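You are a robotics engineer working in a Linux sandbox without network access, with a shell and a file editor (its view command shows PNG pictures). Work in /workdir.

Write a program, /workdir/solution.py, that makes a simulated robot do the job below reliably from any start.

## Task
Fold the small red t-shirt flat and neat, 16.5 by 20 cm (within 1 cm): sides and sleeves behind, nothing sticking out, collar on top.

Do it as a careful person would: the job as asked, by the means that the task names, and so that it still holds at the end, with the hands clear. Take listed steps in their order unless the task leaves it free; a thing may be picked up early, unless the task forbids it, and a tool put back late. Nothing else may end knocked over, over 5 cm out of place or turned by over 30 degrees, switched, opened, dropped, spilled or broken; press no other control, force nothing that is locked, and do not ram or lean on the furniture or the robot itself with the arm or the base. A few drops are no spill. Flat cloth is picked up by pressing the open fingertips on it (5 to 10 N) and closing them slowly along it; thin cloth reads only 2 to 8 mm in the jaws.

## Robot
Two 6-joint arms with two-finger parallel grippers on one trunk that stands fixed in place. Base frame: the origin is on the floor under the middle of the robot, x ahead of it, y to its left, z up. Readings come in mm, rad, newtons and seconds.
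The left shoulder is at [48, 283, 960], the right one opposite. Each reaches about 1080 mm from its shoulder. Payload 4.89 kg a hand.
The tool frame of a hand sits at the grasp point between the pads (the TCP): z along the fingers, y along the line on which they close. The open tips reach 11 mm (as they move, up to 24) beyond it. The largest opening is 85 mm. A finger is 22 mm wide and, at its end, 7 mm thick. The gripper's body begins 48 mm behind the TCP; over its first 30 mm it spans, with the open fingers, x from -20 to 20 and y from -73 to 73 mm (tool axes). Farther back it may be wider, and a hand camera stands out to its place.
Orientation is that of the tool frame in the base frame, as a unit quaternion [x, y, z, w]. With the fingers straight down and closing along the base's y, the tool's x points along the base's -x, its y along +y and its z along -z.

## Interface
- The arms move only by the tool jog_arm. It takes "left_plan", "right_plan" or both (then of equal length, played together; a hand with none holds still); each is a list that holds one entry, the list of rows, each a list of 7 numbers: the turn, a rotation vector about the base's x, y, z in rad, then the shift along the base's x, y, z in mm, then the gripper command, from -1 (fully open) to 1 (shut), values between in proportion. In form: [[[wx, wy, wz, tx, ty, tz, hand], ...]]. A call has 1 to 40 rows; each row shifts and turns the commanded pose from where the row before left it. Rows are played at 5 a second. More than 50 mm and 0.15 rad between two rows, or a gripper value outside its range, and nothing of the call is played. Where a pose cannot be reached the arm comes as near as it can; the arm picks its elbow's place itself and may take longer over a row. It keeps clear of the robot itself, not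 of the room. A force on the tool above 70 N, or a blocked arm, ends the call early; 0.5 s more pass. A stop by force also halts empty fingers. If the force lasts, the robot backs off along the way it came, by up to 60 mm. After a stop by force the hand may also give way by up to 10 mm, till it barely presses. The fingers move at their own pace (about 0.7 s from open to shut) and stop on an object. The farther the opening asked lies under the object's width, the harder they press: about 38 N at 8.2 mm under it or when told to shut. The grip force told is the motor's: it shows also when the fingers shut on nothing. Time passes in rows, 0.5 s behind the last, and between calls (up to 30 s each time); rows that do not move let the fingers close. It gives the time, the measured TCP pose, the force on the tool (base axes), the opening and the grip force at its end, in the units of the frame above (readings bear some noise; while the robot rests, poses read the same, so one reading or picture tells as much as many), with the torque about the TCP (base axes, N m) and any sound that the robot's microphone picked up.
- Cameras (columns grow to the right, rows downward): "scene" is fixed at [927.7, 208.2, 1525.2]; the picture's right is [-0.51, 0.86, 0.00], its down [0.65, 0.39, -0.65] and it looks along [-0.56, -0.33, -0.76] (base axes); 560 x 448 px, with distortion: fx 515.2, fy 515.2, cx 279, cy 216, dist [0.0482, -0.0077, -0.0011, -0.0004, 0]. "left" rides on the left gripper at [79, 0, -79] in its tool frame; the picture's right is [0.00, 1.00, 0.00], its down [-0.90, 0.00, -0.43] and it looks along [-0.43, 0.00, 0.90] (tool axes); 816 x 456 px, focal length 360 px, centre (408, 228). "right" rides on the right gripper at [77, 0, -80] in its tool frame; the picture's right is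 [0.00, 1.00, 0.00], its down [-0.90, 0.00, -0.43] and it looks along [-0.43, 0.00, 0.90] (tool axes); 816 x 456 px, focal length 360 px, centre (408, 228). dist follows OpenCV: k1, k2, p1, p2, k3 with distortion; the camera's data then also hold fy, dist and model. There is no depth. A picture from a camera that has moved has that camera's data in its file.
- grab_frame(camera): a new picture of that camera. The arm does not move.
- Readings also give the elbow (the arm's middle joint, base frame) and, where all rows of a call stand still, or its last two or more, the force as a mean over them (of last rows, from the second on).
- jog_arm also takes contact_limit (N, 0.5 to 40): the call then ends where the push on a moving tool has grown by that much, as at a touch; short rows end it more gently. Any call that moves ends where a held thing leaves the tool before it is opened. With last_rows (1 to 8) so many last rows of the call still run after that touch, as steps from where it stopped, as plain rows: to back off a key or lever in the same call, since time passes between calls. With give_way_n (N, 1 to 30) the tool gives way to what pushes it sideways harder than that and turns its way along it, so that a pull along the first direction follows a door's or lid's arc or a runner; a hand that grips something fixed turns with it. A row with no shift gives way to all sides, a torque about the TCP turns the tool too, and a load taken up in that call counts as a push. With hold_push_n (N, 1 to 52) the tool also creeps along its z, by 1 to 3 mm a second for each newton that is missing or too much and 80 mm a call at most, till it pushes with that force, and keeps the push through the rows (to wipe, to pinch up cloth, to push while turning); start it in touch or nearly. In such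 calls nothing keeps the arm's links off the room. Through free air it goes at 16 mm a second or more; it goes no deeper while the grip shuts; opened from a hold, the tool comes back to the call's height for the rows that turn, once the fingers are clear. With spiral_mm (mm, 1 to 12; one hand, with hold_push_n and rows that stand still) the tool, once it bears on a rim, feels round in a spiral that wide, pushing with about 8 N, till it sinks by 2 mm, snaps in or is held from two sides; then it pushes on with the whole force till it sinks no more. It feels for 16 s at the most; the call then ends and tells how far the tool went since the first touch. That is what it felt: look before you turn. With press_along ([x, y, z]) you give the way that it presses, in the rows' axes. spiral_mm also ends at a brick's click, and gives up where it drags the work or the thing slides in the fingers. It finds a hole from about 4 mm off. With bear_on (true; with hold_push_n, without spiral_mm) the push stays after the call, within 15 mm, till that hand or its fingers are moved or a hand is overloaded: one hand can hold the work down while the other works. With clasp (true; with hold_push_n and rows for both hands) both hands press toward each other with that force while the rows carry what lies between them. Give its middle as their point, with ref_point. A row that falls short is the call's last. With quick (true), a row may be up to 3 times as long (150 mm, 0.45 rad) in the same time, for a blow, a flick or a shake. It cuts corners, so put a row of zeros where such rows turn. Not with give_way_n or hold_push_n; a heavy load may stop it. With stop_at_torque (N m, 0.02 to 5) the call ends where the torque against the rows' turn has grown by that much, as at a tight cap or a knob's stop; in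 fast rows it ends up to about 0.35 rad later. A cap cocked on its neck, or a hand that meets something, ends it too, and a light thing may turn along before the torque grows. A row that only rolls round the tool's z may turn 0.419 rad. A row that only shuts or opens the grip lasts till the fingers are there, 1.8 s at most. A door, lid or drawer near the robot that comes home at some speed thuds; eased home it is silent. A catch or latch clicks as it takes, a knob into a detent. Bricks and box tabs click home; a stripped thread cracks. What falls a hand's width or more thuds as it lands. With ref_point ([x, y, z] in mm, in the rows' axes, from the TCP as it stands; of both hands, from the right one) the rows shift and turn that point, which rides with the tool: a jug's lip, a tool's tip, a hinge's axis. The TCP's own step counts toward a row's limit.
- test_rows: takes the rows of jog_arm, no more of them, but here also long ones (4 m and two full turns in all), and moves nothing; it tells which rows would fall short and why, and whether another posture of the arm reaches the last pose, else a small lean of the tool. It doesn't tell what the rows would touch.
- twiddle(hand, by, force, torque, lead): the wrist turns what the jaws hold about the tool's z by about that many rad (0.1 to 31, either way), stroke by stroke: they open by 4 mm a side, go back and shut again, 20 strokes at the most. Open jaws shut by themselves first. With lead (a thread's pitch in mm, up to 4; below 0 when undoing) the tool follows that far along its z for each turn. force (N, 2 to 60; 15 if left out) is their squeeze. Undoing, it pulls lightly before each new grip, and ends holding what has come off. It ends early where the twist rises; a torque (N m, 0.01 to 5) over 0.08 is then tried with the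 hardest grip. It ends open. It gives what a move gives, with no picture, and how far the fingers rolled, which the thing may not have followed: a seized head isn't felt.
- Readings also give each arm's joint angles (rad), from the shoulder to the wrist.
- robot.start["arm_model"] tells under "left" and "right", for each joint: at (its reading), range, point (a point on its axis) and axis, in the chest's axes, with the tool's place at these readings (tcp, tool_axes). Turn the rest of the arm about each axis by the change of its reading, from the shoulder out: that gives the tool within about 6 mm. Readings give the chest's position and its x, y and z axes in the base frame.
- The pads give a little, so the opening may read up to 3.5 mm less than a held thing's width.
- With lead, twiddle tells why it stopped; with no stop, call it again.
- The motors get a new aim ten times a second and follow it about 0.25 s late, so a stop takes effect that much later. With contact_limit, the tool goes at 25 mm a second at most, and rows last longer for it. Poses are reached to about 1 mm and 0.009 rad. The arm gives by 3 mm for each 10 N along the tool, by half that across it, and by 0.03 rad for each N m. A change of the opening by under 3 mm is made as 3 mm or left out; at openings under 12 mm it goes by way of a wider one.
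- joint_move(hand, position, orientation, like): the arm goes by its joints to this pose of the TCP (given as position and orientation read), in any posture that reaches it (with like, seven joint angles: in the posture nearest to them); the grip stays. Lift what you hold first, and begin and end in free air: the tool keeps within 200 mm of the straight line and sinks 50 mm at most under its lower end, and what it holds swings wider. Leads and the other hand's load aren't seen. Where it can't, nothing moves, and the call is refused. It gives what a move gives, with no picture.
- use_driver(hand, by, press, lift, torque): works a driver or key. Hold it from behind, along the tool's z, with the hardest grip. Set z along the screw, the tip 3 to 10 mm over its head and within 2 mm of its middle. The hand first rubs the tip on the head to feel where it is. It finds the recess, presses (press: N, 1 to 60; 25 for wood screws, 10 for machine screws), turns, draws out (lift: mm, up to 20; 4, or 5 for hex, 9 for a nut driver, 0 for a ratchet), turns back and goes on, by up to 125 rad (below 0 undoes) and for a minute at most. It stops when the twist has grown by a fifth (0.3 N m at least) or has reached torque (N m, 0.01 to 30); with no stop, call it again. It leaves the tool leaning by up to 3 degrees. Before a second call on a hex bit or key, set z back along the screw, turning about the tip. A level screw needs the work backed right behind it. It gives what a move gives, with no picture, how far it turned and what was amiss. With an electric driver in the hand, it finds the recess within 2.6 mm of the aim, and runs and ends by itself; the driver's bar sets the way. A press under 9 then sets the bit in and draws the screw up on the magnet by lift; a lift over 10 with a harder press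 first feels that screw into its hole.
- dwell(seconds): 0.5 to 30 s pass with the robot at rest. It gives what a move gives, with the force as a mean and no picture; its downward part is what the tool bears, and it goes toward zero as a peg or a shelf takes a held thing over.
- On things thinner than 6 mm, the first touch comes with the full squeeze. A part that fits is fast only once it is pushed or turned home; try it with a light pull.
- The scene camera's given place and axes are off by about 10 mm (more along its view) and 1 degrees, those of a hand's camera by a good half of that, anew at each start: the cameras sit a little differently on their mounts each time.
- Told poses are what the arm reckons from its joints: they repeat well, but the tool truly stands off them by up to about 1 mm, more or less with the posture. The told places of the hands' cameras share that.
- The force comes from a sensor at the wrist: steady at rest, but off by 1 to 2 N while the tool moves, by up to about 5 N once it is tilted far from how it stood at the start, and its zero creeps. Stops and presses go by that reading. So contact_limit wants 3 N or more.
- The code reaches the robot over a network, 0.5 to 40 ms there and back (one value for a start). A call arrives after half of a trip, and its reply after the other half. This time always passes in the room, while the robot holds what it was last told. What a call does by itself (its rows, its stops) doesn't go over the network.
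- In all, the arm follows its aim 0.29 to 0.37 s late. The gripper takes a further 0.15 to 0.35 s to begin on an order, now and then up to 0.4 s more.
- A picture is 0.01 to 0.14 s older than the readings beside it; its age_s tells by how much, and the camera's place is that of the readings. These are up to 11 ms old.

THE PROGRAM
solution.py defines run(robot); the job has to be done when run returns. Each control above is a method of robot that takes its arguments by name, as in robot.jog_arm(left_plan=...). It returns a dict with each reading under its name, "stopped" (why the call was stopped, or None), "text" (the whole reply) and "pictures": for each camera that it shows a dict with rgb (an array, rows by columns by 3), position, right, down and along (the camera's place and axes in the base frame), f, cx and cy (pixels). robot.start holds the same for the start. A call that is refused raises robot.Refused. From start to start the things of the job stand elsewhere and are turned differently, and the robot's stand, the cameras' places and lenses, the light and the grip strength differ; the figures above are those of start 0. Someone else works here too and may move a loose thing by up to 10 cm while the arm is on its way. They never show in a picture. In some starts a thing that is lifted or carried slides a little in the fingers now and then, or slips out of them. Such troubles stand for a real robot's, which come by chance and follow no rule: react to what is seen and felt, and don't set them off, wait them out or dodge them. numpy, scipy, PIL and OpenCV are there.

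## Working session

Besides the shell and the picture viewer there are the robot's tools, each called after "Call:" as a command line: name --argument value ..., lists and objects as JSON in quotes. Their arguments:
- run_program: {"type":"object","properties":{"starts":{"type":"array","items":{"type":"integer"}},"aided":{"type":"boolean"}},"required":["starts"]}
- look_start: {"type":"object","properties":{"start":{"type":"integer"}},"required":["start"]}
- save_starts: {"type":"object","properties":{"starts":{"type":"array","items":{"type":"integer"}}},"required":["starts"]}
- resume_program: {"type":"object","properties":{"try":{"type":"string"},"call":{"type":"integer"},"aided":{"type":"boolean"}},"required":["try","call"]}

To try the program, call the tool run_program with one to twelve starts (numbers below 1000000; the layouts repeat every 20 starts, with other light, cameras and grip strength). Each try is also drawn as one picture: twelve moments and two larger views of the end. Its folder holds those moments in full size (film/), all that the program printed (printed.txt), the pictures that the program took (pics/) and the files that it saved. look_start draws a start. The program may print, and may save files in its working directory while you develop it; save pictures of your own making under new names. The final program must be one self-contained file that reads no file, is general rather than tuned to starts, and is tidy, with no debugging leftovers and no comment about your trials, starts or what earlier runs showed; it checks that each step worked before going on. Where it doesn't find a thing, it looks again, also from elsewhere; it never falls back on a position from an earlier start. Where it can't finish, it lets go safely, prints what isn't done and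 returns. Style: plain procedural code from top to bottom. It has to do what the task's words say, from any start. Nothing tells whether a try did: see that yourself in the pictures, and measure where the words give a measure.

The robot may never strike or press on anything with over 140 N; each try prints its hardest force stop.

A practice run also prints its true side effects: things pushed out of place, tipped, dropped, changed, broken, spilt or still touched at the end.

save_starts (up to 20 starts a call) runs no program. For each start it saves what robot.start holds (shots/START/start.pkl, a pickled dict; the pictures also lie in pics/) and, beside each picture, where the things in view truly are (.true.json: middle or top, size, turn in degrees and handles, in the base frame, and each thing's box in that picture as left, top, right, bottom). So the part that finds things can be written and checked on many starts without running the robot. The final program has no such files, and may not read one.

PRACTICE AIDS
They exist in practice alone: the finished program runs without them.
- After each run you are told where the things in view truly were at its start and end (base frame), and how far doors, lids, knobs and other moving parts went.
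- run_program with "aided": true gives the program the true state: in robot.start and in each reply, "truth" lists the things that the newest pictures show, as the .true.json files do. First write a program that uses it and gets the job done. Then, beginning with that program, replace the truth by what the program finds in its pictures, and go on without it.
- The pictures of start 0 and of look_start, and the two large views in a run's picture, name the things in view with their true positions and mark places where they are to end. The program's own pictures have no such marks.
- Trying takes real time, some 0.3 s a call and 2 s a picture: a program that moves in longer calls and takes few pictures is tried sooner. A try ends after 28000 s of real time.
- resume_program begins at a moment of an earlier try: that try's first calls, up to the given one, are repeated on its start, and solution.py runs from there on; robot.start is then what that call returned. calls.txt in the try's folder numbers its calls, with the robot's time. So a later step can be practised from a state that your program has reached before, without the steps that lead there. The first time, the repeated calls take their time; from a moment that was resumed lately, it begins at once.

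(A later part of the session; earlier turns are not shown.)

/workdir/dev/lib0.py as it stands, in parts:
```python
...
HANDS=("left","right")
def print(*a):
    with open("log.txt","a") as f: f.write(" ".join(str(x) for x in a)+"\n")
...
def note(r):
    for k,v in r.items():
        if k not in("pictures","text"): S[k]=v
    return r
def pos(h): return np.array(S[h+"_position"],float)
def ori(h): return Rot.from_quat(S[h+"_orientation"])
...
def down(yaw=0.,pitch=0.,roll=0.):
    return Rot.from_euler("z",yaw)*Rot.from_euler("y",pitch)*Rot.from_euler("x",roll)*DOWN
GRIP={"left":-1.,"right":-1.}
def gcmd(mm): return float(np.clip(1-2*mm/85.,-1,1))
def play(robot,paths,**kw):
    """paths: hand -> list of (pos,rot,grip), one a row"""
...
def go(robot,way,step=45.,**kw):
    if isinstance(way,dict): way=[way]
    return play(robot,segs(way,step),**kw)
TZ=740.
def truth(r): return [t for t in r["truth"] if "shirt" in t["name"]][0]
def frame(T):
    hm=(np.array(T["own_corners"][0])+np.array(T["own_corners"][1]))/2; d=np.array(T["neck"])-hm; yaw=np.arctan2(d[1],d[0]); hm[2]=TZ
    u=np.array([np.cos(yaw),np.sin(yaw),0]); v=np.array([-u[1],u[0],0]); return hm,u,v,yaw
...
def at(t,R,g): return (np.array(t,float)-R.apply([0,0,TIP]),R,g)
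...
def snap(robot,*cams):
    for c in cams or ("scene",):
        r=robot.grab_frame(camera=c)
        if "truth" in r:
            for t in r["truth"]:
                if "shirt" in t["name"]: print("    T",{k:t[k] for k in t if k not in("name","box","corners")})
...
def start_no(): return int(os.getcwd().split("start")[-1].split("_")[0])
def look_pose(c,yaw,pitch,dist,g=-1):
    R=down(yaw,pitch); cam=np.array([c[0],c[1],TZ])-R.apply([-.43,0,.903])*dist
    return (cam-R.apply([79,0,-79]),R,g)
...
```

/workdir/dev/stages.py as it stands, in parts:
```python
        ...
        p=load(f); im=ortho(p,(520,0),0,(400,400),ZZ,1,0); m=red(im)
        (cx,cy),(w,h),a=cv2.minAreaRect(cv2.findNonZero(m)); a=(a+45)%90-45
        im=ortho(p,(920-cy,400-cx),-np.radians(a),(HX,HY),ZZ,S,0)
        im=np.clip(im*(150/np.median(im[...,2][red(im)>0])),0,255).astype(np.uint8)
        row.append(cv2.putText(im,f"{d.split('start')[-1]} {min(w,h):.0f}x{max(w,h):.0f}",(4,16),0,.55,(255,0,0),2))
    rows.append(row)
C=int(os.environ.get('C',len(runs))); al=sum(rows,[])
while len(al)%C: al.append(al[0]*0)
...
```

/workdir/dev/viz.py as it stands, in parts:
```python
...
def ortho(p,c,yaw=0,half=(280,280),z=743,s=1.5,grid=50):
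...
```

```bash
cd /workdir; cat > dev/e7.py <<'EOF'
B=dict(vv=122,w=34,ws=42,push=7,t=.5,wig=0,rel=22,zl=14)
VAR={2:{},8:dict(ws=34),6:dict(ws=52),13:dict(push=10,wig=.3),15:dict(t=.25,wig=.3),9:dict(t=.7,ws=48),5:dict(vv=135,wig=.3,ws=48),4:dict(vv=110,t=.7,zl=8,wig=.3)}
PARK={"left":([450,400,1000],down(),-1),"right":([450,-400,1000],down(),-1)}
def axes(yaw): return np.array([np.cos(yaw),np.sin(yaw),0]),np.array([-np.sin(yaw),np.cos(yaw),0])
def pinch2(robot,spots,w,push,h0,wig):
    go(robot,[{h:at([p[0],p[1],TZ+z],R,gcmd(w)) for h,(p,R) in spots.items()} for z in (70,h0)])
    ws=[w]*3+list(np.linspace(w,12,max(2,int((w-12)/4)+1)))[1:]+[0,0]
    return play(robot,{h:[(pos(h)+ori(h).apply([wig*(i%2),0,0]),ori(h),gcmd(x)) for i,x in enumerate(ws)] for h in spots},hold_push_n=push)
def view(robot,c,yaw,d=420):
    mid={h:(np.array([450,300 if h=="left" else -300,1000.]),down(MID[h]),-1) for h in HANDS}
    go(robot,[mid,{"left":look_pose(c+[20,0,0],0,.44,d),"right":PARK["right"]}])
    snap(robot,"left","scene"); 
MID={}
def side(robot,hm,yaw,s,V,drag):
    u,v=axes(yaw); sg=1 if yaw>0 else -1
    near,far=("right","left") if yaw>0 else ("left","right")
    P={near:hm+u*215+v*86*s,far:hm+u*349+v*86*s}; E={near:-u*1,far:u*1}; t=V["t"]; w=V["ws"]
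    RR={near:down(yaw),far:down(yaw-np.pi*sg)}; MID.update({near:yaw/2,far:(yaw-np.pi*sg)/2})
    go(robot,[{h:(np.array([450,300 if h=="left" else -300,1000.]),down(MID[h]),gcmd(w)) for h in HANDS},{h:at(P[h]+E[h]*40+Z*150,RR[h],gcmd(w)) for h in HANDS}])
    pinch2(robot,{h:(P[h],RR[h]) for h in HANDS},w,V["push"],5,V["wig"])
    W=lambda dv,z,roll,g=1:{h:at(P[h]+E[h]+v*dv*s+Z*z,Rot.from_rotvec(-u*roll*s)*RR[h],g) for h in HANDS}
    k=w/2-3; zl=V["zl"]; g=gcmd(V["rel"])
    go(robot,[W(-k,35,0),W(-45,95,0),W(-95,140,0),W(-155,152-k*.5,0)],step=25); snap(robot,"scene",near,far)
    go(robot,[W(-125,130,0),W(-k+drag-25,38,t*.8),W(-k+drag,zl,t)],step=20)
    out=v*s*np.sin(t)+Z*np.cos(t)
    go(robot,[W(-k+drag,zl,t,g)]*3+[{h:(p+out*40,R,g) for h,(p,R,g) in W(-k+drag,zl,t,g).items()}],step=15)
    go(robot,[{h:(pos(h)+Z*60,ori(h),GRIP[h]) for h in HANDS},{h:(pos(h)+Z*100+E[h]*60,RR[h],GRIP[h]) for h in HANDS}])
def run(robot):
    V={**B,**VAR[start_no()%20]}; print(V,time.time())
    r=note(robot.start); T=truth(r); hm,u,v,yaw=frame(T); c=hm+u*195
    sg={"left":1,"right":-1}; t=.5; w=V["w"]; k=w/2-3
    def W(c,yaw,du,z,pitch,g=1,e=2):
        u,v=axes(yaw)
        return {h:at(c+v*sg[h]*(V["vv"]+e)+u*du+Z*z,Rot.from_rotvec(-v*pitch)*down(yaw-sg[h]*np.pi/2),g) for h in HANDS}
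    MID.update({h:-sg[h]*.8 for h in HANDS})
    go(robot,W(c,yaw,0,200,0,gcmd(w),50))
    pinch2(robot,{h:(c+v*sg[h]*V["vv"],down(yaw-sg[h]*np.pi/2)) for h in HANDS},w,7,2,V["wig"])
    y2=np.radians(40)*(1 if yaw>0 else -1); u2,v2=axes(y2); c2=np.array([470,c[1],TZ])-u2*90
    go(robot,[W(c,yaw,k,35,0),W(c,yaw,50,140,0),W(c,yaw,70,225,0),W(c2,y2,215,220,0)],step=25); snap(robot,"scene","left")
    go(robot,[W(c2,y2,200,190,0),W(c2,y2,160,160,0),W(c2,y2,90,100,t*.4),W(c2,y2,k+15,35,t*.8),W(c2,y2,k-12,10,t)],step=20)
    out=-u2*np.sin(t)+Z*np.cos(t); L=W(c2,y2,k-12,10,t,gcmd(18))
    go(robot,[L]*3+[{h:(p+out*40,R,g) for h,(p,R,g) in L.items()},{h:(p+out*40+Z*60,R,g) for h,(p,R,g) in L.items()}],step=20)
    c=c2+u2*100
    view(robot,c,y2)
    T=truth(robot.grab_frame(camera="scene")); hm=np.array([*T["neck"][:2],TZ])-u2*385
    side(robot,hm,y2,1,V,5); view(robot,c,y2)
    T=truth(robot.grab_frame(camera="scene")); hm=np.array([*T["neck"][:2],TZ])-u2*385
    side(robot,hm,y2,-1,V,0); view(robot,c,y2,330)
    go(robot,{"left":look_pose(c,-1.,-.5,260)}); snap(robot,"left")
    print(time.time())
EOF
cat dev/lib0.py dev/e7.py > solution.py
```

```text
(no output)
```

Call:
run_program --starts '[2,8,6,13,15,9,5,4]' --aided true

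```text
start 2: the program ran to its end; ended at 89 s after 41 calls; force stops 0; side effects: none; picture: runs/009_start2/film.png
truly, at the start (base frame, mm): small red t-shirt middle [473.0, -41.0, 742.0], its own corners (two of the hem, then the upper outer ends) [[264.0, 104.0, 742.0], [272.0, -197.0, 742.0], [580.0, -268.0, 743.0], [567.0, 192.0, 743.0]], the middle of its top edge [653.0, -36.0, 742.0], 100% lying open; yellow gumdrop middle [950.0, -185.0, 750.0], turned 0.0 degrees; red gumdrop middle [1005.0, -185.0, 750.0], turned 0.0 degrees; gingerbread side middle [1010.0, -108.0, 775.0], turned 0.0 degrees; gingerbread side middle [1010.0, -63.0, 775.0], turned 0.0 degrees; door gable middle [1010.0, -19.0, 792.0], turned 0.0 degrees; wall rack middle [1010.0, -40.0, 747.0], turned 0.0 degrees
truly, at the end (base frame, mm): small red t-shirt middle [445.0, -42.0, 753.0], its own corners (two of the hem, then the upper outer ends) [[497.0, 19.0, 741.0], [531.0, -14.0, 741.0], [453.0, -4.0, 756.0], [453.0, -42.0, 741.0]], the middle of its top edge [517.0, 28.0, 745.0], 29% lying open

start 8: the program ran to its end; ended at 89 s after 41 calls; force stops 0; side effects: none; picture: runs/009_start8/film.png
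truly, at the start (base frame, mm): small red t-shirt middle [500.0, -15.0, 742.0], its own corners (two of the hem, then the upper outer ends) [[305.0, 149.0, 742.0], [286.0, -151.0, 742.0], [586.0, -251.0, 743.0], [615.0, 209.0, 743.0]], the middle of its top edge [680.0, -26.0, 742.0], 100% lying open
truly, at the end (base frame, mm): small red t-shirt middle [471.0, 10.0, 753.0], its own corners (two of the hem, then the upper outer ends) [[551.0, -27.0, 741.0], [514.0, -73.0, 742.0], [504.0, 17.0, 757.0], [464.0, -9.0, 741.0]], the middle of its top edge [548.0, -54.0, 747.0], 29% lying open

start 6: the program ran to its end; ended at 92 s after 41 calls; force stops 0; side effects: none; picture: runs/009_start6/film.png
truly, at the start (base frame, mm): small red t-shirt middle [487.0, 9.0, 742.0], its own corners (two of the hem, then the upper outer ends) [[294.0, 175.0, 742.0], [271.0, -125.0, 742.0], [570.0, -228.0, 743.0], [605.0, 231.0, 743.0]], the middle of its top edge [666.0, -4.0, 742.0], 100% lying open; yellow gumdrop middle [950.0, -185.0, 750.0], turned 0.0 degrees; red gumdrop middle [1005.0, -185.0, 750.0], turned 0.0 degrees
truly, at the end (base frame, mm): small red t-shirt middle [459.0, 21.0, 754.0], its own corners (two of the hem, then the upper outer ends) [[538.0, -15.0, 742.0], [489.0, -92.0, 742.0], [465.0, -3.0, 741.0], [460.0, 20.0, 741.0]], the middle of its top edge [536.0, -41.0, 743.0], 29% lying open

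start 13: the program ran to its end; ended at 92 s after 41 calls; force stops 0; side effects: none; picture: runs/009_start13/film.png
truly, at the start (base frame, mm): small red t-shirt middle [465.0, -23.0, 742.0], its own corners (two of the hem, then the upper outer ends) [[246.0, 107.0, 742.0], [276.0, -193.0, 743.0], [588.0, -241.0, 743.0], [542.0, 217.0, 743.0]], the middle of its top edge [644.0, -4.0, 742.0], 100% lying open
truly, at the end (base frame, mm): small red t-shirt middle [452.0, -30.0, 755.0], its own corners (two of the hem, then the upper outer ends) [[506.0, 35.0, 741.0], [541.0, 0.0, 745.0], [462.0, 7.0, 756.0], [463.0, -25.0, 741.0]], the middle of its top edge [526.0, 34.0, 747.0], 27% lying open

start 15: the program ran to its end; ended at 96 s after 41 calls; force stops 0; side effects: none; picture: runs/009_start15/film.png
truly, at the start (base frame, mm): small red t-shirt middle [465.0, -25.0, 742.0], its own corners (two of the hem, then the upper outer ends) [[276.0, 146.0, 742.0], [246.0, -154.0, 742.0], [542.0, -264.0, 743.0], [588.0, 194.0, 743.0]], the middle of its top edge [644.0, -43.0, 742.0], 100% lying open
truly, at the end (base frame, mm): small red t-shirt middle [466.0, -6.0, 754.0], its own corners (two of the hem, then the upper outer ends) [[550.0, -42.0, 742.0], [510.0, -95.0, 742.0], [493.0, -23.0, 750.0], [469.0, -21.0, 741.0]], the middle of its top edge [537.0, -68.0, 745.0], 29% lying open

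start 9: the program ran to its end; ended at 96 s after 41 calls; force stops 0; side effects: none; picture: runs/009_start9/film.png
truly, at the start (base frame, mm): small red t-shirt middle [480.0, -66.0, 742.0], its own corners (two of the hem, then the upper outer ends) [[262.0, 65.0, 742.0], [290.0, -234.0, 742.0], [602.0, -285.0, 743.0], [559.0, 173.0, 743.0]], the middle of its top edge [659.0, -49.0, 742.0], 100% lying open
truly, at the end (base frame, mm): small red t-shirt middle [453.0, -71.0, 754.0], its own corners (two of the hem, then the upper outer ends) [[511.0, -12.0, 742.0], [545.0, -43.0, 741.0], [464.0, -44.0, 767.0], [479.0, -78.0, 741.0]], the middle of its top edge [525.0, 4.0, 749.0], 28% lying open

start 5: the program ran to its end; ended at 90 s after 41 calls; force stops 0; side effects: none; picture: runs/009_start5/film.png
truly, at the start (base frame, mm): small red t-shirt middle [496.0, 41.0, 742.0], its own corners (two of the hem, then the upper outer ends) [[277.0, 171.0, 742.0], [307.0, -129.0, 742.0], [619.0, -178.0, 743.0], [573.0, 280.0, 743.0]], the middle of its top edge [675.0, 59.0, 742.0], 100% lying open
truly, at the end (base frame, mm): small red t-shirt middle [450.0, 37.0, 753.0], its own corners (two of the hem, then the upper outer ends) [[499.0, 112.0, 741.0], [546.0, 68.0, 742.0], [458.0, 74.0, 754.0], [464.0, 31.0, 741.0]], the middle of its top edge [524.0, 99.0, 742.0], 29% lying open

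start 4: the program ran to its end; ended at 86 s after 41 calls; force stops 0; side effects: none; picture: runs/009_start4/film.png
truly, at the start (base frame, mm): small red t-shirt middle [488.0, 40.0, 742.0], its own corners (two of the hem, then the upper outer ends) [[262.0, 157.0, 742.0], [308.0, -140.0, 742.0], [622.0, -173.0, 743.0], [553.0, 282.0, 743.0]], the middle of its top edge [666.0, 67.0, 742.0], 100% lying open
truly, at the end (base frame, mm): small red t-shirt middle [452.0, 33.0, 752.0], its own corners (two of the hem, then the upper outer ends) [[498.0, 101.0, 741.0], [547.0, 60.0, 742.0], [453.0, 62.0, 754.0], [454.0, 40.0, 741.0]], the middle of its top edge [526.0, 103.0, 747.0], 30% lying open
```

```bash
cd /workdir; grep -h '!!' runs/009*/log.txt | cut -c1-200| sort | uniq -c | sort -rn | head -5; for d in runs/009*; do echo $d $(grep hold_push $d/log.txt | grep -oP '\], \K[\d.]+(?=\))' | tr '\n' ' ') $(grep -oP "top_z': \K\d+" $d/log.txt | tail -1); done
python3 - <<'EOF'
s=open('dev/stages.py').read()
s=s.replace("a=(a+45)%90-45\n","""a=(a+45)%90-45
        q=ortho(p,(520,0),0,(400,400),ZZ,1,0).astype(float); hull=cv2.fillConvexPoly(m*0,cv2.convexHull(cv2.findNonZero(m)),1); hull=cv2.erode(hull,np.ones((15,15)))>0
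        blue=hull&(q[...,0]>q[...,2]*1.05); yel=hull&(q[...,1]>q[...,0]*1.6)&(q[...,2]<q[...,1]*1.6)
        if blue.sum()>50 and yel.sum()>50:
            dd=np.argwhere(yel).mean(0)-np.argwhere(blue).mean(0); up=np.degrees(np.arctan2(dd[1],-dd[0]))-25; a+=90*round((up-a)/90)
""")
open('dev/stages.py','w').write(s)
EOF
S=1.45 HX=125 HY=120 C=4 ZZ=758 python3 dev/stages.py "runs/009_*" -2; OUT=pics/t2.png python3 dev/sheet.py runs/009_start2 scene,left,right 5 5
```

```text
runs/009_start13 3.9 3.7 6.9 4.8 6.9 6.0 778
runs/009_start15 4.3 4.0 4.7 6.5 6.8 6.8 775
runs/009_start2 3.9 3.9 4.7 6.0 6.8 6.0 773
runs/009_start4 3.6 3.6 7.6 6.7 6.3 7.6 770
runs/009_start5 4.0 4.5 7.2 8.0 7.2 8.0 776
runs/009_start6 3.9 3.9 6.6 6.2 6.6 5.9 777
runs/009_start8 3.4 4.6 4.2 6.5 6.1 4.6 778
runs/009_start9 4.0 4.0 6.8 6.8 6.4 7.3 785
```

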